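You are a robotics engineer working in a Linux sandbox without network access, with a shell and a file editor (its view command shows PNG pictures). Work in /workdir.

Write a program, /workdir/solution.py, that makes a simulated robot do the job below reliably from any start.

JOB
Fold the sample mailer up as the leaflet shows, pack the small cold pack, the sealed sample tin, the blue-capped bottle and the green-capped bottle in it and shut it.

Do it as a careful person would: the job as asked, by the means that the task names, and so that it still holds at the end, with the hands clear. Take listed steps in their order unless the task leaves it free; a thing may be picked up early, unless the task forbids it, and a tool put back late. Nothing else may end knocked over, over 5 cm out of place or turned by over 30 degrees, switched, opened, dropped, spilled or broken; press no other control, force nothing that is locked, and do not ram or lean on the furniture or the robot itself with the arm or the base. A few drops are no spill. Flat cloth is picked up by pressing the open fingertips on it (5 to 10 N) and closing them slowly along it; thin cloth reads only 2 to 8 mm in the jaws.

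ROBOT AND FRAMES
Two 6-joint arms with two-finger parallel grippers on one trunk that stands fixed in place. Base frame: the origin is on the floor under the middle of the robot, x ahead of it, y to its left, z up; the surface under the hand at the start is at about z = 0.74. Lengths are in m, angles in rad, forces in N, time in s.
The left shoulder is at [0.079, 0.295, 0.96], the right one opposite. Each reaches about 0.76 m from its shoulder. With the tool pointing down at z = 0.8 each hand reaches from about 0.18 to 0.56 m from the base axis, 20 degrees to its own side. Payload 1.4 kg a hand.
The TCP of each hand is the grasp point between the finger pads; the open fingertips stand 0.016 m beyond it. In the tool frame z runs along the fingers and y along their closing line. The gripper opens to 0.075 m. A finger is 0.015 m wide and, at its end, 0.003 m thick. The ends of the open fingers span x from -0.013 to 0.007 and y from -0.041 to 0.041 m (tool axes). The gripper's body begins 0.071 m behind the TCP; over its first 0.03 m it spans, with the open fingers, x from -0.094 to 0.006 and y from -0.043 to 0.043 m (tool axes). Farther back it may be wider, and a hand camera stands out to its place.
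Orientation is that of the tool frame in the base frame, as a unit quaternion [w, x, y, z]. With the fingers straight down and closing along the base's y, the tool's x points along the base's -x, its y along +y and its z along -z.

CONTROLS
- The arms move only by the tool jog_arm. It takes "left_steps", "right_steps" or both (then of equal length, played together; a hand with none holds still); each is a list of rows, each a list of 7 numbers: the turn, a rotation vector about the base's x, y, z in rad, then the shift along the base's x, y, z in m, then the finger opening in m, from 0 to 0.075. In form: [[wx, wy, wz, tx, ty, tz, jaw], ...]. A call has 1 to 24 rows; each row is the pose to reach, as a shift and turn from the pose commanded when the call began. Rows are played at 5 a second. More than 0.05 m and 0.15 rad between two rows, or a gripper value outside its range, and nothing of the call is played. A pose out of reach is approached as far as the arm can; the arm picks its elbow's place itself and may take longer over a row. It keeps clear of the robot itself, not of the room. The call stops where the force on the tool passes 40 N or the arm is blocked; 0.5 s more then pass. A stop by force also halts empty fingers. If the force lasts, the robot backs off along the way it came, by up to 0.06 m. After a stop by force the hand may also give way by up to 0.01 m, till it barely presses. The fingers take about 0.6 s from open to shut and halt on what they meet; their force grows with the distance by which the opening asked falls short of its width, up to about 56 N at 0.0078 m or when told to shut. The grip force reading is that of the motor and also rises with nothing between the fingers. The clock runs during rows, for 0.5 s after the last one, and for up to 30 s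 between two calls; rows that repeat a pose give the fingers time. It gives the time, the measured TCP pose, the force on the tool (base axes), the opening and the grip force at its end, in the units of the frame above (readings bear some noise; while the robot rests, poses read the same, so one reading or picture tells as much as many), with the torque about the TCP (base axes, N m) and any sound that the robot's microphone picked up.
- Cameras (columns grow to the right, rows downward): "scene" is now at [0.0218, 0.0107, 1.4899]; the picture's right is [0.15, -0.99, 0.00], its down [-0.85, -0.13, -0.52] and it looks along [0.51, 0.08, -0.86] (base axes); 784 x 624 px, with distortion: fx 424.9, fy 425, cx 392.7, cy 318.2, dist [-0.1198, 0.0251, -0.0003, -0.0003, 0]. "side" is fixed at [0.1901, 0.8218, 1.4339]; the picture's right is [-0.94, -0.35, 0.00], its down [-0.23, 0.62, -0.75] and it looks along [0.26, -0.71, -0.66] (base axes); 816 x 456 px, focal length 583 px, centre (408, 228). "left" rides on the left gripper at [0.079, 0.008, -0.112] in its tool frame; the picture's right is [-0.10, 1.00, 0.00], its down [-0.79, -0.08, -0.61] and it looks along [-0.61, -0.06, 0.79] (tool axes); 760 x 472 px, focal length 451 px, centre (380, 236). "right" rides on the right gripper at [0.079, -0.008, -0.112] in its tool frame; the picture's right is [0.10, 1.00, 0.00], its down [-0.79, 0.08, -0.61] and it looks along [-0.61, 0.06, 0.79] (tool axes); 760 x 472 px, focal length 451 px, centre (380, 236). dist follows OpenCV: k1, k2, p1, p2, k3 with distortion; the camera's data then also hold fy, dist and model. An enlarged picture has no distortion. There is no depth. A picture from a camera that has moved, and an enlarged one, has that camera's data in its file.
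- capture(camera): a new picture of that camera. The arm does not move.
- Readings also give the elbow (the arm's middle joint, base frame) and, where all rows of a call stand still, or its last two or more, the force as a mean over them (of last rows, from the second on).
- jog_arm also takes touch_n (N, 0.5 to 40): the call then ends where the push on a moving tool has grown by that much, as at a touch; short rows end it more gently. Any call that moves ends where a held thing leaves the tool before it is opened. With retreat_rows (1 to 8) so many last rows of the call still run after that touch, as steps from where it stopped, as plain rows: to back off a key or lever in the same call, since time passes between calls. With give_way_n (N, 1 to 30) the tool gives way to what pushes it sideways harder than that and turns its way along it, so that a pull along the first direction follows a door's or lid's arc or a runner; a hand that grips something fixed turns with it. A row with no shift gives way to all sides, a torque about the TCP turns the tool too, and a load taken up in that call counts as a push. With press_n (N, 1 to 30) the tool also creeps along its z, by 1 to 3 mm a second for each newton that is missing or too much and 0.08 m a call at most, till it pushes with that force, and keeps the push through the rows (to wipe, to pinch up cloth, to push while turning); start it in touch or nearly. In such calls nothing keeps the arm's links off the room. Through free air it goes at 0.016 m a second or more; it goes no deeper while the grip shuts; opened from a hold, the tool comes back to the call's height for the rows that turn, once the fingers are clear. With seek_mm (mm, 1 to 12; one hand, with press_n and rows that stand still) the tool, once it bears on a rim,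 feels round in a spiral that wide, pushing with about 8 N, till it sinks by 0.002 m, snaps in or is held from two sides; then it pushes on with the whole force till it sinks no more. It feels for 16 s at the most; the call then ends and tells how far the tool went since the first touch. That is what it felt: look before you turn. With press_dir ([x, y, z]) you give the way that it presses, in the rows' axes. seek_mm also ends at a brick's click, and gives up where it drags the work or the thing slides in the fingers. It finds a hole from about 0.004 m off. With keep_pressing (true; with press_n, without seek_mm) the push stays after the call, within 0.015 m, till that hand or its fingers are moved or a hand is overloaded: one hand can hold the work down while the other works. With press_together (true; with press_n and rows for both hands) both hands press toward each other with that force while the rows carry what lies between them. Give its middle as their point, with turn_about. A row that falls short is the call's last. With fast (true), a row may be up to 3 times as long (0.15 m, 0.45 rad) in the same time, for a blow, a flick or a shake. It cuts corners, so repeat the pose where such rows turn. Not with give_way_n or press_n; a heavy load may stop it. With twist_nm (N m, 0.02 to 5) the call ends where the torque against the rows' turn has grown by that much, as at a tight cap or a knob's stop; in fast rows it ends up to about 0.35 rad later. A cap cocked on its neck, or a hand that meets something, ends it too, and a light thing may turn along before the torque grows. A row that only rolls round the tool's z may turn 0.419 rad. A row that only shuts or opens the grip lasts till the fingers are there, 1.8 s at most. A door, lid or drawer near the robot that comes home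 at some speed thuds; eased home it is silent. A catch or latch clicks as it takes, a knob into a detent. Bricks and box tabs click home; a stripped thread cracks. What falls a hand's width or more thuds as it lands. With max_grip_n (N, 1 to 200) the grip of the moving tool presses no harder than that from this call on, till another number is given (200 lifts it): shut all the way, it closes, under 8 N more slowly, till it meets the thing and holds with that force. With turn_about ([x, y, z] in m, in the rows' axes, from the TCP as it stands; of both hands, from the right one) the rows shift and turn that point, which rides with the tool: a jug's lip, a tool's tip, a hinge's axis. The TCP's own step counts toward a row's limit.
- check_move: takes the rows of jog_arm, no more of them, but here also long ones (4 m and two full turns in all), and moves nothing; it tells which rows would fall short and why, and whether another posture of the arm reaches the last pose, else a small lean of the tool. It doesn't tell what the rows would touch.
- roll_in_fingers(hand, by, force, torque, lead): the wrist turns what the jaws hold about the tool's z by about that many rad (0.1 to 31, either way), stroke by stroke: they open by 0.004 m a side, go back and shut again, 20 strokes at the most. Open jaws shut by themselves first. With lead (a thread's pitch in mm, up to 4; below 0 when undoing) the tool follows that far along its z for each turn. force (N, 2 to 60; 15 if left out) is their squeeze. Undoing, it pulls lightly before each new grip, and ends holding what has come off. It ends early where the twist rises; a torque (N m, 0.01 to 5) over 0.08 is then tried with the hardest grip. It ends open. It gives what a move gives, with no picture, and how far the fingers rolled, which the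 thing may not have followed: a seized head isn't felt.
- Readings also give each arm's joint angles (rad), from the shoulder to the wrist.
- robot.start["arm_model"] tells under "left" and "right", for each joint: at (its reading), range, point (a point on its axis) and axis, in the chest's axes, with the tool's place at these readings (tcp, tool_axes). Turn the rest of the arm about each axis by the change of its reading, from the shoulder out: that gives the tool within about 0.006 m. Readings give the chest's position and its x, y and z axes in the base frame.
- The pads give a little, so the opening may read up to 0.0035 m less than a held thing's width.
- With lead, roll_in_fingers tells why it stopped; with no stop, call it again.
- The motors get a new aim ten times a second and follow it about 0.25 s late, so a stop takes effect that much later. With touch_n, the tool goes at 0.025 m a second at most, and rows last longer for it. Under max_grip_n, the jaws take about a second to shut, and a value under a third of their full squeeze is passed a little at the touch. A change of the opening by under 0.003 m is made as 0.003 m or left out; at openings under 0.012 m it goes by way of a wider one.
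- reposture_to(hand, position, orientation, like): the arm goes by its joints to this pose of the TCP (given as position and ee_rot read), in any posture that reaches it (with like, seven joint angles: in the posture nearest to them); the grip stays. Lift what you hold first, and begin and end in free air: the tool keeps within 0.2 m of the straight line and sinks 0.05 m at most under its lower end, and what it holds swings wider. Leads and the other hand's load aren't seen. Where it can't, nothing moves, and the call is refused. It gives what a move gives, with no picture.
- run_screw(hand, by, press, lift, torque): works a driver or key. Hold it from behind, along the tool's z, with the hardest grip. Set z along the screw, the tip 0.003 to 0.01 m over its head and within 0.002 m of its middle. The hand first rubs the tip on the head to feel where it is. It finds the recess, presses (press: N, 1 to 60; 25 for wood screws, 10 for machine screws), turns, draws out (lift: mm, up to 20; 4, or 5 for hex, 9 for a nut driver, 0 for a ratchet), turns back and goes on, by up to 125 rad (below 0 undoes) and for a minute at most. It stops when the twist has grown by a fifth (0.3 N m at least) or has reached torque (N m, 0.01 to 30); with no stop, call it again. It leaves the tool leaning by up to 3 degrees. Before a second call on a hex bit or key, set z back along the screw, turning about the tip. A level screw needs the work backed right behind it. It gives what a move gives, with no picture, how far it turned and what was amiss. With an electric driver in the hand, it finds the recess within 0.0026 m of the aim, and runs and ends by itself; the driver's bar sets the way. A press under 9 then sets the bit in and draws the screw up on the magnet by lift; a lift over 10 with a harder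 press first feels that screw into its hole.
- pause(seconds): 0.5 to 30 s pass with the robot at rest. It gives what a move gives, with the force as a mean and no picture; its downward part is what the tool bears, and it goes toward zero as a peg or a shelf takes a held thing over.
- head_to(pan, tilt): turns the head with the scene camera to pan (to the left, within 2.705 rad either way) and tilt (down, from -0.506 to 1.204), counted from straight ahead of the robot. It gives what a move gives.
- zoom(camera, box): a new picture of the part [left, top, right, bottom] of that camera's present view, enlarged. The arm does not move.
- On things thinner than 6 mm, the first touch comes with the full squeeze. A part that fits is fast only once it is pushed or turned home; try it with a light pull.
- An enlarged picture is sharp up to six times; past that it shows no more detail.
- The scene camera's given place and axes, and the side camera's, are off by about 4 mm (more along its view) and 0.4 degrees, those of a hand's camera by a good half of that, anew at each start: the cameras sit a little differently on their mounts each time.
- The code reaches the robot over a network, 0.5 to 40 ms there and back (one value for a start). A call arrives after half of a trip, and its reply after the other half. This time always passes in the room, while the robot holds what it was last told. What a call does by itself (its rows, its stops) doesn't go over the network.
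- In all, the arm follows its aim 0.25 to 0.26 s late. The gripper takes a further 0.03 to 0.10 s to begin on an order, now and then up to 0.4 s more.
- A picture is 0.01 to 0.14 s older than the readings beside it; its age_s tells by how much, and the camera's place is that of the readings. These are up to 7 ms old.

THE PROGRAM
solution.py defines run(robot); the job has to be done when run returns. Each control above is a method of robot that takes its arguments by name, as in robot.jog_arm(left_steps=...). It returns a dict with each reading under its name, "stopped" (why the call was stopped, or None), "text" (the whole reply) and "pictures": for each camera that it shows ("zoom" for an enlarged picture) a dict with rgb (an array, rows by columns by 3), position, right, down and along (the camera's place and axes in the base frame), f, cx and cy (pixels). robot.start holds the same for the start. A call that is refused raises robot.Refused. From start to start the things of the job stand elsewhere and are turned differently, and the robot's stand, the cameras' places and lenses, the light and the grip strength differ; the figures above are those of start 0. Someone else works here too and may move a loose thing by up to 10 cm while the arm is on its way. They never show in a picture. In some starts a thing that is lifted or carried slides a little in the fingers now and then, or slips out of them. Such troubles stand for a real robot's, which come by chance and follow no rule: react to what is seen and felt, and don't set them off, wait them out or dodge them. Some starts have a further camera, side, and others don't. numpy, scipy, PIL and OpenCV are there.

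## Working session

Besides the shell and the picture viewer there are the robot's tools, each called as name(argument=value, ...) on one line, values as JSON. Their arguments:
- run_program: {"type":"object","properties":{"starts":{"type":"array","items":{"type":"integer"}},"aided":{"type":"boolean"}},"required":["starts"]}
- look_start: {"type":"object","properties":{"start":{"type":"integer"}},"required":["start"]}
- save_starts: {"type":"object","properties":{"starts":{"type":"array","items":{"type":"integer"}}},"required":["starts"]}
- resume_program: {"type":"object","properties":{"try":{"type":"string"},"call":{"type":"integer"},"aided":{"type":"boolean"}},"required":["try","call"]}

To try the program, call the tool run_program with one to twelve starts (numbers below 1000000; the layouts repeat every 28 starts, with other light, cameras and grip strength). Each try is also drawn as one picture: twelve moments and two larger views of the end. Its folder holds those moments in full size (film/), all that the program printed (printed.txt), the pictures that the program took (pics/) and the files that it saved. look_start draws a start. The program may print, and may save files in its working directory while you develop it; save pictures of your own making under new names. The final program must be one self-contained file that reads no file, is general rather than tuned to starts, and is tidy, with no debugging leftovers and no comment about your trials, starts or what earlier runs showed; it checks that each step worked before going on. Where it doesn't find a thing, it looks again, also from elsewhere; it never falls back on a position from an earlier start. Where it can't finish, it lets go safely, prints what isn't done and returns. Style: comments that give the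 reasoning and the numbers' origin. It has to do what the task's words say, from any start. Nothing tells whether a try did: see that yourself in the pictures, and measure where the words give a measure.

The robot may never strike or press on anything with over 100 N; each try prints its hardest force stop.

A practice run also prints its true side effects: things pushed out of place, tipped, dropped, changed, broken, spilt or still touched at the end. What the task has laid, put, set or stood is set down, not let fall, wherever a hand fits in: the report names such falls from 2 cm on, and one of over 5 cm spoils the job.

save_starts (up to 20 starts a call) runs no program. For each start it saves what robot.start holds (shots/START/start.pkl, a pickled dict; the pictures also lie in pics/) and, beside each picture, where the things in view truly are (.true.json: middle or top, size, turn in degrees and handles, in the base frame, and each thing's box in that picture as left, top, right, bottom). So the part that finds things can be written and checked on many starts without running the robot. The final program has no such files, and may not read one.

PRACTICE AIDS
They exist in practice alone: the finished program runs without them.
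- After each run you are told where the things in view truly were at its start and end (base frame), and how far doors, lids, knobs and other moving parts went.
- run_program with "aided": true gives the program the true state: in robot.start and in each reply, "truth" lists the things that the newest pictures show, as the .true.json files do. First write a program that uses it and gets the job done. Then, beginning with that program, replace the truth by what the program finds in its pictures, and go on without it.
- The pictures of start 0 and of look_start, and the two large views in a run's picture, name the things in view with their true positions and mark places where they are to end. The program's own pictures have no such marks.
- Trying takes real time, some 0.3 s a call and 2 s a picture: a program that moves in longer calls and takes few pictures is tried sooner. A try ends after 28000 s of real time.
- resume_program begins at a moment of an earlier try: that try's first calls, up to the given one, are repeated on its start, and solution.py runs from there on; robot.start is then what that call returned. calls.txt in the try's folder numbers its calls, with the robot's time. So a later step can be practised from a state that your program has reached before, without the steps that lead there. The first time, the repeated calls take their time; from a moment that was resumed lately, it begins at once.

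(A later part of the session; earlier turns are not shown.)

```bash
cd /workdir; ls dev runs | head -100; ls runs/042_start0 runs/042_start0/*
```

```text
dev:
blank.py
build.sh
core.py
dbg.py
dry.py
e_cal.py
e_head.py
e_job.py
geo.py
job.py
lib0.py
model.py
mont.py
off.py
pics.py
pnp.py
x.py

runs:
002_start0
003_start0
004_start0
005_start0
005_start7
006_start0
007_start0
008_start0
009_start0
010_start0
011_start0
012_start0
013_start0
014_start0
015_start0
016_start0
017_start0
018_start0
019_start0
020_start0
021_start0
022_start0
023_start0
024_start0
025_start0
026_start0
027_start0
028_start0
029_start0
030_start0
031_start0
032_start0
033_start0
034_start0
035_start0
036_start0
037_start0
038_start0
039_start0
040_start0
041_start0
042_start0
runs/042_start0/calls.txt
runs/042_start0/film.png
runs/042_start0/printed.txt
runs/042_start0/solution.py
runs/042_start0/state_walls.pkl

runs/042_start0:
calls.txt
film
film.png
pics
printed.txt
solution.py
state_walls.pkl

runs/042_start0/film:
00_205s.png
01_217s.png
02_217s.png
03_247s.png
04_261s.png
05_261s.png
06_279s.png
07_279s.png
08_294s.png
09_314s.png
10_314s.png
11_316s.png

runs/042_start0/pics:
158_zoom.json
158_zoom.png
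172_zoom.json
172_zoom.png
175_zoom.json
175_zoom.png
179_zoom.json
179_zoom.png
187_zoom.json
187_zoom.png
191_zoom.json
191_zoom.png
198_zoom.json
198_zoom.png
201_zoom.json
201_zoom.png
203_zoom.json
203_zoom.png
```

```bash
cd /workdir; cat dev/core.py dev/model.py
```

```text
import cv2
import numpy as np
from scipy.spatial.transform import Rotation

TABLE = 0.74
BOARD = 0.003
SIDE = {'left': 1, 'right': -1}
UP = np.array([0.0, 0.0, 1.0])
DOWN = np.diag([-1.0, 1.0, -1.0])
TIP = np.array([0.0, 0.0, 0.016])


def rot(w):
    return cv2.Rodrigues(np.asarray(w, float))[0]


def rotvec(R):
    return Rotation.from_matrix(R).as_rotvec()


def rx(deg):
    return rot([np.radians(deg), 0, 0])


def ry(deg):
    return rot([0, np.radians(deg), 0])


def rz(deg):
    return rot([0, 0, np.radians(deg)])


def from_quat(q):
    return Rotation.from_quat([q[1], q[2], q[3], q[0]]).as_matrix()


def to_quat(R):
    x, y, z, w = Rotation.from_matrix(R).as_quat()
    return [float(w), float(x), float(y), float(z)]


def unit(v):
    v = np.asarray(v, float)
    return v / np.linalg.norm(v, axis=-1, keepdims=True)


def skew(v):
    return np.array([[0, -v[2], v[1]], [v[2], 0, -v[0]], [-v[1], v[0], 0]])


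def orthonormal(M):
    u, _, v = np.linalg.svd(M)
    return u @ v


class Failed(Exception):
    """A step that can't be done."""


# ---------------------------------------------------------------- cameras

class View:
    """A picture with its camera; c is the camera's place, R its axes (right, down, along)."""

    def __init__(self, pic):
        self.rgb = pic['rgb']
        self.c = np.array(pic['position'], float)
        self.R = orthonormal(np.array([pic['right'], pic['down'], pic['along']], float).T)
        self.f = np.array([pic['f'], pic.get('fy', pic['f'])])
        self.centre = np.array([pic['cx'], pic['cy']])
        self.dist = np.array(pic['dist'] if pic.get('dist') is not None else [0.0] * 5)

    def project(self, P, c=None, R=None):
        d = (np.asarray(P) - (self.c if c is None else c)) @ (self.R if R is None else R)
        u = d[..., :2] / np.maximum(d[..., 2:], 1e-3)
        if self.dist.any():
            # The tangential terms are worth under 0.2 px and are left out.
            r = np.minimum((u * u).sum(-1, keepdims=True), 2.5)
            u = u * (1 + r * (self.dist[0] + r * (self.dist[1] + r * self.dist[4])))
        return u * self.f + self.centre

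    def on_plane(self, uv, z):
        d = u = (np.asarray(uv, float) - self.centre) / self.f
        for _ in range(8):
            r = (u * u).sum(-1, keepdims=True)
            u = d / (1 + r * (self.dist[0] + r * (self.dist[1] + r * self.dist[4])))
        ray = np.concatenate([u, np.ones_like(u[..., :1])], -1) @ self.R.T
        return self.c + ray * (z - self.c[2]) / ray[..., 2:]

    def sample(self, image, uv, border=0):
        uv = (uv - 0.5).astype(np.float32)
        return cv2.remap(image, uv[..., 0], uv[..., 1], cv2.INTER_LINEAR, borderValue=border)


# ---------------------------------------------------------------- arms

JOINTS = [0, 1, 3, 4, 5, 6]
DEAD_BAND = np.array([0.0045, 0.016, 0.010, 0.008, 0.008, 0.007])
STIFFNESS = np.array([80.0, 80.0, 80.0, 10.0, 10.0, 10.0])


class Arm:
    def __init__(self, name, start):
        m = start['arm_model'][name]
        chest = np.array(start['chest position'])
        self.name, self.side = name, SIDE[name]
        self.q0 = np.array(m['at'])[JOINTS]
        self.limits = np.array(m['range'])[JOINTS]
        self.points = np.array(m['point'])[JOINTS] + chest
        self.axes = unit(np.array(m['axis'])[JOINTS])
        self.p0 = np.array(m['tcp']) + chest
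        self.R0 = orthonormal(np.array(m['tool_axes']).T)
        # joint offsets, base shift and turn, camera shift and turn, sag of joints 2-4
        self.prior = np.array([0.03] * 6 + [0.015] * 3 + [0.008] * 3 + [0.003] * 3 + [0.005] * 3 + [0.006] * 3)
        self.cal = np.zeros(21)
        self.sights = []
        self.lag = np.zeros(6)
        self.bias = np.zeros(6)
        self.jaw = 0.075
        self.read(start)
        self.cmd = self.p_read, self.R_read
        self.q_aim = self.q.copy()
        self.aim = self.pose()

    def read(self, reply):
        self.q = np.array(reply[self.name + '_joint angles'])[JOINTS]
        self.p_read = np.array(reply[self.name + '_position'])
        self.R_read = from_quat(reply[self.name + '_ee_rot'])
        self.width = reply[self.name + '_gripper_width']
        self.force = np.array(reply[self.name + '_wrist_force'])

    def chain(self, q):
        """The TCP's pose by the maker's model, and each joint's axis and point."""
        R, t = np.eye(3), np.zeros(3)
        axes, points = np.empty((6, 3)), np.empty((6, 3))
        for i in range(6):
            axes[i], points[i] = R @ self.axes[i], R @ self.points[i] + t
            R = R @ rot(self.axes[i] * (q[i] - self.q0[i]))
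            t = points[i] - R @ self.points[i]
        return R @ self.p0 + t, R @ self.R0, axes, points

    def tip(self, q, cal=None):
        """The true pose of the shut fingertips at the readings q, and its Jacobian."""
        cal = self.cal if cal is None else cal
        p, R, axes, points = self.chain(q + cal[:6])
        hand = p + R @ [-0.04, 0, -0.11]
        p = p + R @ TIP
        J = np.r_[np.cross(axes, p - points).T, axes.T]
        reach = np.cross(axes[1], [0, 0, -1.0])
        sag = J[:, 1:4] @ (cal[18:] * -10 * ((hand - points[1:4]) @ reach))
        B = rot(cal[9:12])
        p = self.points[0] + cal[6:9] + B @ (p + sag[:3] - self.points[0])
        return p, B @ rot(sag[3:]) @ R, J

    def pose(self):
        return self.tip(self.q)[:2]

    def solve(self, p, R, q=None):
        """Joint readings that put the fingertips at p, R, and by how much they miss it."""
        q = (self.q_aim if q is None else q).copy()
        low, high = self.limits[:, 0] + 0.06, self.limits[:, 1] - 0.06
        for _ in range(40):
            x, Q, J = self.tip(q)
            e = np.r_[p - x, 0.1 * cv2.Rodrigues(R @ Q.T)[0].ravel()]
            if np.linalg.norm(e) < 1e-4:
                break
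            J[3:] *= 0.1
            g = J.T @ e
            J[:, ((q <= low) & (g < 0)) | ((q >= high) & (g > 0))] = 0
            d = np.linalg.solve(J.T @ J + 2e-5 * np.eye(6), J.T @ e)
            if np.abs(d).max() < 1e-4:
                break
            q = np.clip(q + d * min(1, 0.4 / np.abs(d).max()), low, high)
        return q, np.linalg.norm(e)

    def camera(self, mount, q, cal=None):
        cal = self.cal if cal is None else cal
        p, R, _ = self.tip(q, cal)
        return p + R @ (mount[0] + cal[12:15]), R @ rot(cal[15:18]) @ mount[1]

    def mount(self, view):
        """The hand camera's stated pose in the frame of the fingertips."""
        return self.R_read.T @ (view.c - self.p_read) - TIP, self.R_read.T @ view.R

    def calibrate(self):
        def errors(cal):
            out = []
            for q, mount, c, R, root in self.sights:
                c1, R1 = self.camera(mount, q, cal)
                out.append(root @ np.r_[c1 - c, cv2.Rodrigues(R1 @ R.T)[0].ravel()])
            return np.array(out)
        for k in range(4):
            e = errors(self.cal)
            w = 1 / np.sqrt(1 + (e * e).sum(1) / 12) if k else np.ones(len(e))
            J = np.stack([(errors(self.cal + d) - e) / 1e-5 for d in 1e-5 * np.eye(21)], -1)
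            J = (J * w[:, None, None]).reshape(-1, 21)
            self.cal -= np.linalg.solve(J.T @ J + np.diag(self.prior ** -2.0),
                                        J.T @ (e * w[:, None]).ravel() + self.cal / self.prior ** 2)
        self.q_aim = self.q.copy()
        self.aim = self.pose()
        return np.linalg.norm(errors(self.cal), axis=1)

    def command(self, p, R, force=None):
        """The pose to command so that the fingertips go to p, R and push with force."""
        q, miss = self.solve(p, R)
        self.miss = max(getattr(self, 'miss', 0), miss)
        self.lag = np.clip(self.lag + 4 * (q - self.q_aim), -DEAD_BAND, DEAD_BAND)
        self.q_aim, self.aim = q, (p, R)
        q = q + self.lag + self.bias
        if force is not None:
            q = q + self.tip(self.q_aim)[2].T @ force / STIFFNESS
        return self.chain(np.clip(q, self.limits[:, 0] + 0.02, self.limits[:, 1] - 0.02))[:2]


class Rig:
    def __init__(self, robot):
        self.robot = robot
        self.reply = robot.start
        self.left, self.right = self.arms = [Arm(n, robot.start) for n in SIDE]
        self.sounds = []
        for a in self.arms:
            a.push = np.zeros(6)

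    def take(self, reply):
        self.reply = reply
        for a in self.arms:
            a.read(reply)
        for line in reply['text'].split('\n'):
            if line and not line.startswith(('left_', 'right_', 'time', 'chest', 'head', 'left joints', 'right joints', 'stops so far')):
                print('  reply:', line)
        return reply

    def pause(self, seconds=0.5):
        self.take(self.robot.pause(seconds=seconds))

    def reposture(self, arm, p, R):
        q, _ = arm.solve(p, R)
        x, Q = arm.chain(q)[:2]
        self.take(self.robot.reposture_to(hand=arm.name, position=x.tolist(), orientation=to_quat(Q)))
        arm.cmd, arm.q_aim, arm.aim = (x, Q), q, (p, R)
        arm.lag = np.clip(q - arm.q, -DEAD_BAND, DEAD_BAND)

    def move(self, paths, speed=0.15, hold=0, **options):
        """paths: {arm: [(p, R, jaw, push), ...]}; the arms reach their n-th points together."""
        rows = {a: [] for a in paths}
        for k in range(max(len(p) for p in paths.values())):
            legs, n = {}, 1
            for a, path in paths.items():
                p, R, jaw, push = (*path[min(k, len(path) - 1)], None, None, None)[:4]
                p0, R0 = a.aim
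                p = p0 if p is None else np.asarray(p, float)
                w = np.zeros(3) if R is None else rotvec(R @ R0.T)
                push = np.r_[[] if push is None else push, np.zeros(6)][:6]
                jaw = a.jaw if jaw is None else jaw
                legs[a] = p0, p - p0, R0, w, a.jaw if min(jaw, a.jaw) >= 0.012 else jaw, jaw, a.push, push
                n = max(n, np.linalg.norm(p - p0) / (0.2 * speed), np.linalg.norm(w) / 0.11,
                        np.linalg.norm(push - a.push) / 3, abs(jaw - a.jaw) / 0.0125)
            n = int(np.ceil(n - 1e-6))
            for a, (p0, d, R0, w, j0, j1, f0, f1) in legs.items():
                for t in np.arange(1, n + 1) / n:
                    rows[a].append((*a.command(p0 + t * d, rot(t * w) @ R0, f0 + t * (f1 - f0)), j0 + t * (j1 - j0)))
                a.jaw, a.push = j1, f1
        for a in rows:
            rows[a] += rows[a][-1:] * hold
            if a.miss > 0.008:
                print('  miss', a.name, round(a.miss, 3), a.q_aim.round(2))
            a.miss = 0
        return self.play(rows, **options)

    def play(self, rows, **options):
        fine = {a: [] for a in rows}
        last = {a: a.cmd for a in rows}
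        for k in range(len(next(iter(rows.values())))):
            d = {a: (rows[a][k][0] - last[a][0], rotvec(rows[a][k][1] @ last[a][1].T)) for a in rows}
            n = int(max(max(np.linalg.norm(t) / 0.049, np.linalg.norm(w) / 0.147) for t, w in d.values())) + 1
            for a, (t, w) in d.items():
                fine[a] += [(last[a][0] + t * i / n, rot(w * i / n) @ last[a][1], rows[a][k][2]) for i in range(1, n + 1)]
                last[a] = rows[a][k][:2]
        for k in range(0, len(next(iter(fine.values()))), 24):
            steps = {}
            for a, part in fine.items():
                part = part[k:k + 24]
                steps[a.name + '_steps'] = [[*rotvec(R @ a.cmd[1].T).tolist(), *(p - a.cmd[0]).tolist(),
                                             float(np.clip(jaw, 0, 0.075))] for p, R, jaw in part]
                a.cmd = part[-1][:2]
            reply = self.take(self.robot.jog_arm(**steps, **options))
            if reply['stopped'] or 'out of reach' in reply['text']:
                print('  stopped:', [(a.q.round(2), a.force) for a in rows])
                for a in rows:
                    a.cmd, a.q_aim, a.aim, a.push = (a.p_read, a.R_read), a.q.copy(), a.pose(), np.zeros(6)
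                raise Failed('the arm was stopped')

    def go(self, arm, p=None, R=None, jaw=None, push=None, **options):
        return self.move({arm: [(p, R, jaw, push)]}, **options)

    def settle(self, *arms, within=0.0015, tries=3):
        """Creep up on the aim: each joint that is off gets the full lead over its friction."""
        for _ in range(tries):
            off = [a for a in arms if np.linalg.norm(a.pose()[0] - a.aim[0]) > within]
            if not off:
                return
            for a in off:
                e = a.q_aim - a.q
                want = np.where(np.abs(e) > 0.0015, np.sign(e) * DEAD_BAND, a.lag)
                same = want * a.lag > 0.5 * DEAD_BAND ** 2
                a.bias = np.clip(a.bias + np.where(same, 0.8, 0.4) * e, -0.06, 0.06)
                a.lag = want
            self.move({a: [(None, None, None, a.push)] for a in off}, hold=1)

# ---------------------------------------------------------------- the mailer
def mirrored(half):
    return half + [(x, -y) for x, y in half[::-1] if y]


# name: parent, a point of the crease, the direction away from it, outline (flat blank, mm)
PANELS = {
    'base': (None, None, None, mirrored([(-54, 103.3), (54, 103.3)])),
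    'front wall': ('base', (-54, 0), (-1, 0), mirrored(
        [(-108.3, 0), (-109.8, 5.6), (-113.8, 9.6), (-119.3, 11.2), (-119.3, 100.2), (-54, 100.2)])),
    'back wall': ('base', (54, 0), (1, 0), mirrored([(54, 100.2), (118.6, 100.2)])),
    'lid': ('back wall', (118.6, 0), (1, 0), mirrored([(118.6, 91.6), (223, 91.6)])),
    'flap': ('lid', (223, 0), (1, 0), mirrored(
        [(223, 87.7), (262, 87.7), (270, 86.2), (277.6, 81.4), (282.4, 74.2), (284, 65.8)]))}
for name, s in SIDE.items():
    for part, parent, y, outline in (
            ('front ear', 'front wall', 100.2, [(-57.5, 100.2), (-117.1, 100.2), (-116, 124.8), (-101.6, 150), (-60.5, 150)]),
            ('back ear', 'back wall', 100.2, [(57.5, 100.2), (117.1, 100.2), (116, 124.8), (101.6, 150), (60.5, 150)]),
            ('outer wall', 'base', 103.3, [(-55.6, 103.3), (-55.6, 168.2), (55.6, 168.2), (55.6, 103.3)]),
            ('wall top', name + ' outer wall', 168.2, [(-52, 168.2), (-52, 175.1), (52, 175.1), (52, 168.2)]),
            ('inner wall', name + ' wall top', 175.1, [(-51.6, 175.1), (-47.8, 238), (47.8, 238), (51.6, 175.1)]),
            ('wing', 'lid', 91.6, [(121.3, 91.6), (124.3, 103), (128.3, 112), (134.2, 120.8), (142.2, 129.8), (153, 139),
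                                 (166.6, 148.3), (198.3, 148.3), (218.8, 91.6)])):
        PANELS[name + ' ' + part] = parent, (0, s * y), (0, s), [(x, s * y) for x, y in outline]


def panel_frames(angles):
    """For each panel (R, t): a point p of the flat blank lies at R p + t (mm, the mailer's frame)."""
    frames = {'base': (np.eye(3), np.zeros(3))}
    for name, (parent, point, away, _) in PANELS.items():
        if parent:
            R, t = frames[parent]
            pivot = np.array([*point, 1.5])
            Q = R @ rot(np.radians(angles.get(name, 0)) * np.array([away[1], -away[0], 0.0]))
            frames[name] = Q, R @ pivot + t - Q @ pivot
    return frames
```

```bash
cd /workdir; cat dev/job.py dev/e_job.py dev/x.py dev/build.sh dev/dry.py
```

```text
def wrench(force, arm_of_force):
    return np.r_[force, np.cross(arm_of_force, force)]


def lean(arm, out=0, back=0, yaw=0):
    """Fingers down; the hand leans out to its own side and back toward the robot (degrees)."""
    return ry(-back) @ rx(-arm.side * out) @ rz(-arm.side * yaw) @ DOWN


def facing(away, out, back=0):
    """Fingers that close along the level direction away, the hand leaning that way and toward the robot."""
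    s = np.sign(away[1])
    return rz(np.degrees(np.arctan2(-s * away[0], s * away[1]))) @ ry(-back) @ rx(-s * out) @ DOWN


class Mailer:
    def __init__(self):
        self.origin, self.yaw = np.array([0.4, 0, TABLE]), 0.0
        self.angles = dict.fromkeys(list(PANELS)[1:], 0.0)

    @property
    def R(self):
        return rz(self.yaw)

    def at(self, *point):
        return self.origin + self.R @ point / 1000

    def local(self, p):
        return self.R.T @ (p - self.origin) * 1000


# Panels that are small enough for a fingertip on them to drag the blank (mm).
DRAG_POINTS = np.array([(x, s * y, 2) for x, y in ((0, 135), (87, 122), (-87, 122), (175, 115), (175, 45), (250, 55), (-87, 55), (87, 55))
                        for s in (1, -1)])


class Job:
    def __init__(self, robot):
        self.rig = Rig(robot)
        self.box = Mailer()

    def drag_tracks(self, origin, yaw):
        """The two fingertips' tracks for as much of the way as one drag can go."""
        box = self.box
        start, end = box.origin + DRAG_POINTS @ box.R.T / 1000, origin + DRAG_POINTS @ rz(yaw).T / 1000
        best = -1, None
        for share in (1, 0.8, 0.6, 0.45, 0.3, 0.2):
            steps = np.linspace(0, share, 7)
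            for k, lead in enumerate(DRAG_POINTS):
                track = np.array([start[k] + t * (end[k] - start[k]) + (DRAG_POINTS - lead) @ rz(box.yaw + t * (yaw - box.yaw)).T / 1000
                                  for t in steps])
                x, y = track[..., 0], track[..., 1]
                middle = (track[:, k] + np.array([rz(box.yaw + t * (yaw - box.yaw)) @ ([55, 0, 0] - lead) for t in steps]) / 1000)[:, 0]
                if middle.min() < min(middle[0], self.edge + 0.04) - 0.001:
                    continue
                usable = (x.min(0) > max(self.edge + 0.015, 0.26)) & (x.max(0) < 0.57)
                away = np.maximum(np.diff(x, axis=0), 0).sum(0)
                apart = (y[:, :, None] - y[:, None] - 0.2 * np.abs(x[:, :, None] - x[:, None])).min(0)
                fit = usable & usable[:, None] & (apart > 0.13) & (y.min(0) > -0.1)[:, None] & (y.max(0) < 0.1)
                score = np.where(fit, 1 + 0.3 * share + np.minimum(apart, 0.22) - 2 * np.maximum(away, away[:, None]), -1)
                pair = np.unravel_index(score.argmax(), score.shape)
                if score[pair] > best[0]:
                    best = score[pair], [track[:, i] for i in pair], share, DRAG_POINTS[list(pair)].tolist(), away[list(pair)], apart[pair]
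        if best[1] is None:
            raise Failed('no hold on the blank')
        print('drag', best[2:])
        self.planned = best[1][0][-1] - rz(box.yaw + best[2] * (yaw - box.yaw)) @ best[3][0] / 1000, box.yaw + best[2] * (yaw - box.yaw)
        return dict(zip(self.rig.arms, best[1]))

    def drag(self, origin, yaw):
        rig = self.rig
        tracks = self.drag_tracks(origin, yaw)
        rig.move({a: [(T[0] + [0, 0, 0.06], lean(a, 20, np.interp(T[:, 0].max(), [0.42, 0.57], [0, 15]), 60), 0), (T[0] + [0, 0, 0.008],)]
                  for a, T in tracks.items()})
        rig.settle(*rig.arms, within=0.003)
        down = np.array([0, 0, -6.0])
        rig.move({a: [(T[0],), (None, None, None, down)] for a, T in tracks.items()}, speed=0.012, hold=1)
        paths = {}
        for a, T in tracks.items():
            pull = 5 * unit(np.gradient(T, axis=0) + 1e-9) * min(1, np.linalg.norm(T[-1] - T[0]) / 0.01)
            pull[:, 0] = np.minimum(pull[:, 0], 1.5)
            paths[a] = [(p, None, None, down + f) for p, f in zip(T, pull)]
        rig.move(paths, speed=0.06, hold=1)
        print('  dragged', [(a.force, (a.pose()[0] - a.aim[0]) * 1000) for a in rig.arms])
        rig.move({a: [(a.pose()[0], None, None, down / 2), (a.pose()[0] + [0, 0, 0.002],), (a.pose()[0] + [0, 0, 0.06],)] for a in rig.arms})

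    def span_fold(self, arm, edge, away, back=12, grip=12, N=18):
        """edge: a point of the panel's free edge; away: the direction from its crease to that edge."""
        rig, box = self.rig, self.box
        away = box.R @ [*away, 0]
        axis = np.cross(away, UP)
        Q0 = rot(axis * np.radians(-2.4)) @ facing(away, 0, back)
        s = -np.sign(Q0[:, 1] @ away)
        inner = lambda Q, w: Q @ [0.007, s * w / 2, 0]
        pivot = box.at(*edge, 2) - 0.0705 * away
        p = pivot - inner(Q0, 0.075)
        for _ in range(4):
            rig.move({arm: [(p + 0.06 * UP, Q0, 0.075), (p + 0.007 * UP,)]})
            rig.settle(arm)
            rig.move({arm: [(p,), (None, None, None, wrench(-10 * UP, Q0 @ [0.007, 0, 0]))]}, speed=0.012, hold=1)
            rig.go(arm, pivot - inner(Q0, 0.0705), push=wrench(-N * UP, inner(Q0, 0.03)))
            arm.jaw = 0
            rig.go(arm, push=arm.push, hold=5, max_grip_n=grip)
            w = np.clip(arm.width, 0.066, 0.072)
            print('  span', arm.width, end='')
            path = []
            for turn in np.arange(5, 41, 5):
                Q = rot(axis * np.radians(turn)) @ Q0
                path.append((pivot - inner(Q, w), Q, 0, wrench(-N * UP, inner(Q, w)) + np.r_[0, 0, 0, axis * 0.2 * min(turn / 25, 1)]))
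            rig.move({arm: path}, hold=1)
            held = arm.width > 0.052
            print('  top', arm.width)
            arm.jaw = 0.075
            rig.go(arm, push=arm.push, hold=1, max_grip_n=200)
            rig.move({arm: [(arm.aim[0] + 0.002 * UP,), (arm.aim[0] + 0.03 * UP + 0.005 * away,), (p + 0.06 * UP, Q0)]})
            if held:
                return
        raise Failed('a flat panel could not be lifted')

    def on_wall(self, side, y, angle, r, out, force=0):
        """A point of a path: the shut fingertips on the outer face of the front (side -1) or back wall."""
        box, a = self.box, np.radians(angle)
        along, normal = np.array([side * np.cos(a), 0, np.sin(a)]), np.array([-side * np.sin(a), 0, np.cos(a)])
        clear = 1.5 + 3 * abs(np.sin(np.radians(angle + out)))
        return box.at(*([54 * side, y, 1.5] + r * along - clear * normal)), facing(side * box.R[:, 0], out), 0, force * box.R @ normal

    def wall_arc(self, side, y, first, last, rest):
        """The path that takes a wall from one angle to another; rest: where it would stay by itself."""
        path = []
        for angle in np.linspace(first, last, 2 + int(abs(last - first) / 12)):
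            r = np.interp(angle, [60, 140], [56, 52])
            out = np.interp(angle, *(([25, 60, 140], [55, 55, 25]) if side < 0 else ([45, 90, 140], [70, 50, 25])))
            path.append(self.on_wall(side, y, angle, r, out, np.clip(angle - rest, 0, 13 + 0.35 * angle) * 5 / r))
        return path

    def press_at(self, arm, point, Q, N, first=None, come=np.zeros(3)):
        rig = self.rig
        p = self.box.at(*point) + (0.003 * abs(Q[2, 1]) + 0.007 * abs(Q[2, 0])) * UP
        rig.move({arm: [(p + come + 0.1 * UP, Q if first is None else first, 0), (p + come + 0.012 * UP,), (p + 0.008 * UP, Q)]})
        rig.settle(arm, within=0.003)
        rig.move({arm: [(p - 0.001 * UP,), (None, None, None, -N * UP)]}, speed=0.012, hold=1)
        print('  hold', self.box.local(arm.pose()[0]), arm.force)

    def let_up(self, arm, *shifts, Q=None):
        p = arm.pose()[0]
        self.rig.move({arm: [(p,), (p + 0.008 * UP, Q)] + [(p + d,) for d in shifts]})

    def crease(self, side, y, angle=158):
        rig, box = self.rig, self.box
        pusher = rig.arms[side < 0]
        extra = 0
        for k in range(6):
            x, _, z = box.local(pusher.pose()[0])
            r = np.hypot(side * x - 54, z - 1.5)
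            now = np.degrees(np.arctan2(z - 1.5, side * x - 54) + 2 / r)
            print('  wall', round(now), round(r), round(extra, 1), pusher.force)
            if k and now > angle - 2:
                break
            extra = min(extra + (0.3 * np.radians(angle - now) * r if k else 0), 12)
            rig.move({pusher: [self.on_wall(side, y, angle, np.clip(r, 45, 55), 25, 6.5 + extra)]}, speed=0.04, hold=1)
        self.peek(box.at(0, 0, 40), half=200)
        rig.pause(20)
        self.peek(box.at(0, 0, 40), half=200)
        rig.move({pusher: self.wall_arc(side, y, 140, 70, 105)}, speed=0.08)

    def overfold(self, side, rest, y=-30):
        rig, box = self.rig, self.box
        pusher, stop = rig.arms[::side]
        away = side * box.R[:, 0]
        self.press_at(stop, (-59 * side, y, 0), facing(-away, 60), 10, come=-0.03 * away)
        rig.move({pusher: self.wall_arc(side, y, rest - 10, 138, rest)}, speed=0.06)
        p = stop.pose()[0]
        rig.move({stop: [(p,), (p + 0.01 * UP - 0.01 * away,), (p + 0.02 * UP - 0.11 * away,)]})
        self.crease(side, y)

    def raise_walls(self, y=-30):
        rig, box = self.rig, self.box
        L, R = rig.arms
        X = box.R[:, 0]
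        self.press_at(L, (32, y, 3), facing(X, 40), 20)
        rig.move({R: [(box.at(-132, y, 60), facing(-X, 55), 0), (box.at(-132, y, 15),)]})
        rig.settle(R)
        rig.move({R: [(box.at(-112, y, 13),)] + self.wall_arc(-1, y, 25, 140, 18)}, speed=0.06)
        self.crease(-1, y)
        self.let_up(L, 0.08 * UP)
        rig.move({R: [(box.at(-90, y, 120), facing(-X, 10))], L: [(box.at(295, y, 80), facing(X, 58))]})
        self.peek(box.at(0, 0, 40), half=200, update=True)
        self.press_at(R, (0, y, 3), facing(-X, 25), 20, first=facing(-X, 10))
        rig.go(L, box.at(295, y, 15))
        rig.settle(L)
        swing = [self.on_wall(1, y, a, np.interp(a, [14, 108], [200, 208]), np.interp(a, [44, 108], [60, 45]), 1) for a in np.linspace(14, 108, 10)]
        back = [self.on_wall(1, y, a, 205, out) for a, out in ((85, 52), (70, 58), (55, 64), (40, 68))]
        rig.move({L: [(box.at(260, y, 12),)] + swing + swing[-1:] * 5 + back + [(box.at(190, y, 60), facing(X, 70))]}, speed=0.09)
        self.peek(box.at(0, 0, 40), half=200, update=True)
        rig.move({L: [(box.at(130, y, 36),)] + self.wall_arc(1, y, 40, 106, 45) + self.wall_arc(1, y, 90, 45, 60)}, speed=0.06)
        self.let_up(R, 0.1 * UP, Q=facing(-X, 10))
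        self.peek(box.at(0, 0, 40), half=200, update=True)
        self.overfold(1, 55)
        self.peek(box.at(0, 0, 40), half=200, update=True)

    def on_front(self, angle, y, r=42):
        """The pose of a hand that holds the front wall from its top edge."""
        box, a = self.box, np.radians(angle)
        return box.at(-54 - r * np.cos(a), y, 1.5 + r * np.sin(a)), box.R @ ry(angle - 90) @ rz(-90) @ DOWN

    def carry(self, arm, origin, yaw, y=-35):
        rig, box = self.rig, self.box
        angle = min(box.angles['front wall'], 82)
        p, Q = self.on_front(angle, y)
        rig.move({arm: [(p - 0.06 * Q[:, 2], Q, 0.045), (p,)]})
        rig.settle(arm, within=0.003)
        arm.jaw = 0
        rig.go(arm, hold=4, max_grip_n=25)
        print('  pinch', arm.width)
        path = []
        for box.origin, box.yaw in zip(np.linspace(box.origin, origin, 12), np.linspace(box.yaw, yaw, 12)):
            p, Q = self.on_front(angle, y)
            path.append((p + 0.008 * UP, Q))
        rig.move({arm: path + [(p + 0.002 * UP,)]}, speed=0.08)
        rig.settle(arm, within=0.003)
        rig.move({arm: [(None, None, 0.04), (None,), (None,), (p - 0.06 * Q[:, 2],)]})

def _peek(self,p=None,half=130,cam='side',update=False,tag=''):
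    rig=self.rig
    r=rig.robot.capture(camera=cam) if cam in('left','right') else zoom_at(rig.robot,cam,rig.sidev if cam=='side' else rig.scene,self.box.at(0,0,30) if p is None else p,half)
    print('   truth',tag,tr(r))
    if update:
        for t in r['truth']:
            if t['name']=='sample mailer': self.box.origin=np.array([*t['centre'][:2],0.74]); self.box.yaw=(t['yaw']+90+90)%360-90
            if 'now' in t and t['name'][14:].replace('lid wing','wing').replace('tuck ','') in self.box.angles: self.box.angles[t['name'][14:].replace('lid wing','wing').replace('tuck ','')]=t['now']
    rig.o,rig.Rm=self.box.origin,self.box.R
    return r
Job.peek=_peek
def resume(robot,path):
    global rig,L,R,job,box
    job=load_state(robot,path)
    if isinstance(job,Rig):
        rig=job; job=Job.__new__(Job); job.rig=rig; job.box=Mailer(); job.edge=0.285
        job.box.origin=rig.o; job.box.yaw=np.degrees(np.arctan2(rig.Rm[1,0],rig.Rm[0,0]))
    rig=job.rig; L,R=rig.arms; box=job.box
    for a in rig.arms: a.push=np.r_[a.push,np.zeros(6)][:6]
def guard(f):
    def run(robot):
        try: f(robot)
        except Failed as e: print('FAILED',e)
    return run
def tip(a): return box.local(a.pose()[0]).round(1)
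DRY=os.getcwd()=='/tmp/dry'
def fake(**k):
    if DRY:
        for n,v in k.items(): setattr(box,n,v)
        rig.o,rig.Rm=box.origin,box.R
@guard
def run(robot):
    resume(robot,'/workdir/runs/034_start0/state_spans.pkl')
    job.raise_walls()
    save_state(job,'walls')
    if not DRY and box.angles['back wall']<70: return
    rig.move({L:[(box.at(180,0,100),),([0.33,0.36,0.9],lean(L,0,20))],R:[(box.at(-120,-30,120),)]})
    job.carry(R,np.array([0.42,-0.01,0.74]),20,-45); fake()
    rig.move({R:[([0.33,-0.2,0.87],),([0.33,-0.33,0.9],lean(R,0,20))]})
    job.peek(box.at(0,0,40),half=200,update=True)
    rig.go(L,box.at(-70,130,130),lean(L,0,10,70))
    job.carry(L,np.array([0.43,0,0.74]),0,35); fake()
    job.peek(box.at(0,0,40),half=200,update=True)
    save_state(job,'square')
#!/bin/bash
cd /workdir; cat dev/core.py dev/model.py dev/blank.py dev/job.py dev/dbg.py dev/e_job.py "$@" > solution.py; python3 -m py_compile solution.py
"""dry run of solution.py against an ideal robot: python errors, IK misses, arm-arm and beam gaps"""
import sys, os, pickle, numpy as np
os.makedirs('/tmp/dry',exist_ok=True); os.chdir('/tmp/dry')
G={'__name__':'devmod'}; exec(open('/workdir/solution.py').read(),G); exec(open('/workdir/dev/geo.py').read(),G)
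class Fake:
    class Refused(Exception): pass
    def __init__(s):
        s.s0=pickle.load(open('/workdir/shots/0/start.pkl','rb')); s.arms={n:G['Arm'](n,s.s0) for n in ('left','right')}
        s.t=0; s.n=0; s.jaw={n:0.075 for n in s.arms}; s.start=dict(s.s0); s.rig=None
        s.truth=None
    def sync(s,rig):
        s.rig=rig
        for a in rig.arms: b=s.arms[a.name]; b.q=a.q.copy(); b.cmd=a.cmd; s.jaw[a.name]=a.jaw
    def reply(s):
        r={'time':round(s.t,1),'stopped':None,'text':'','pictures':{k:s.s0['pictures']['scene' if k=='zoom' else k] for k in ('left','right','scene','side','zoom')}}
        o,Rm=s.rig.o,s.rig.Rm
        r['truth']=[{'name':'sample mailer','centre':[*o[:2].round(3).tolist(),0.741],'yaw':round(np.degrees(np.arctan2(Rm[1,0],Rm[0,0]))-90),'tilt':0}]+[{'name':'sample mailer '+n,'now':float(os.environ.get('ANG',30))} for n in G['PANELS'] if n!='base' and os.environ.get('ANG')]
        for n,a in s.arms.items():
            p,R=a.chain(a.q)[:2]; r[n+'_joint angles']=list(np.insert(a.q,2,0)); r[n+'_position']=list(p); r[n+'_ee_rot']=G['to_quat'](R)
            r[n+'_gripper_width']=s.jaw[n]; r[n+'_wrist_force']=[0,0,0]; r[n+'_torque']=[0,0,0]; r[n+'_gripper_force']=0
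        return r
    def goto(s,n,p,R):
        a=s.arms[n]; a.q,miss=a.solve(p+R@G['TIP'],R,a.q); return miss
    def check(s):
        S={n:G['arm_spheres'](a,a.q,s.jaw[n]) for n,a in s.arms.items()}
        return G['gap'](S['left'],S['right']),min(G['beam'](x) for x in S.values())
    def jog_arm(s,**k):
        s.n+=1; rows={n:k[n+'_steps'] for n in s.arms if n+'_steps' in k}; c0={n:s.arms[n].cmd for n in rows}; worst=((999,),999); miss=0
        for i in range(len(next(iter(rows.values())))):
            for n in rows:
                r=rows[n][i]; a=s.arms[n]; a.cmd=(c0[n][0]+r[3:6],G['rot'](r[:3])@c0[n][1]); miss=max(miss,s.goto(n,*a.cmd)); s.jaw[n]=r[6]
            s.t+=0.2
            if i%3==0 or i==len(rows[n])-1:
                g,b=s.check(); worst=(min(worst[0],g),min(worst[1],b))
        s.t+=0.5
        if worst[0][0]<25 or worst[1]<15 or miss>0.003: print(f'  DRY call {s.n}: gap {worst[0]} beam {worst[1]} miss {miss:.3f}', [f.lineno for f in __import__('traceback').extract_stack()[1:-3]][-2:])
        return s.reply()
    def reposture_to(s,hand,position,orientation,like=None):
        s.arms[hand].cmd=(np.array(position),G['from_quat'](orientation)); s.goto(hand,*s.arms[hand].cmd); s.t+=2; return s.reply()
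    def pause(s,seconds): s.t+=seconds; return s.reply()
    def capture(s,camera): return s.reply()
    def zoom(s,camera,box): return s.reply()
    def head_to(s,**k): return s.reply()
robot=Fake(); ls=G['load_state']
def load_state(rb,path):
    obj=ls(rb,path); rb.sync(getattr(obj,'rig',obj)); return obj
G['load_state']=load_state; G['save_state']=lambda *a: None
G['run'](robot); print('dry time',round(robot.t),'calls',robot.n)
```

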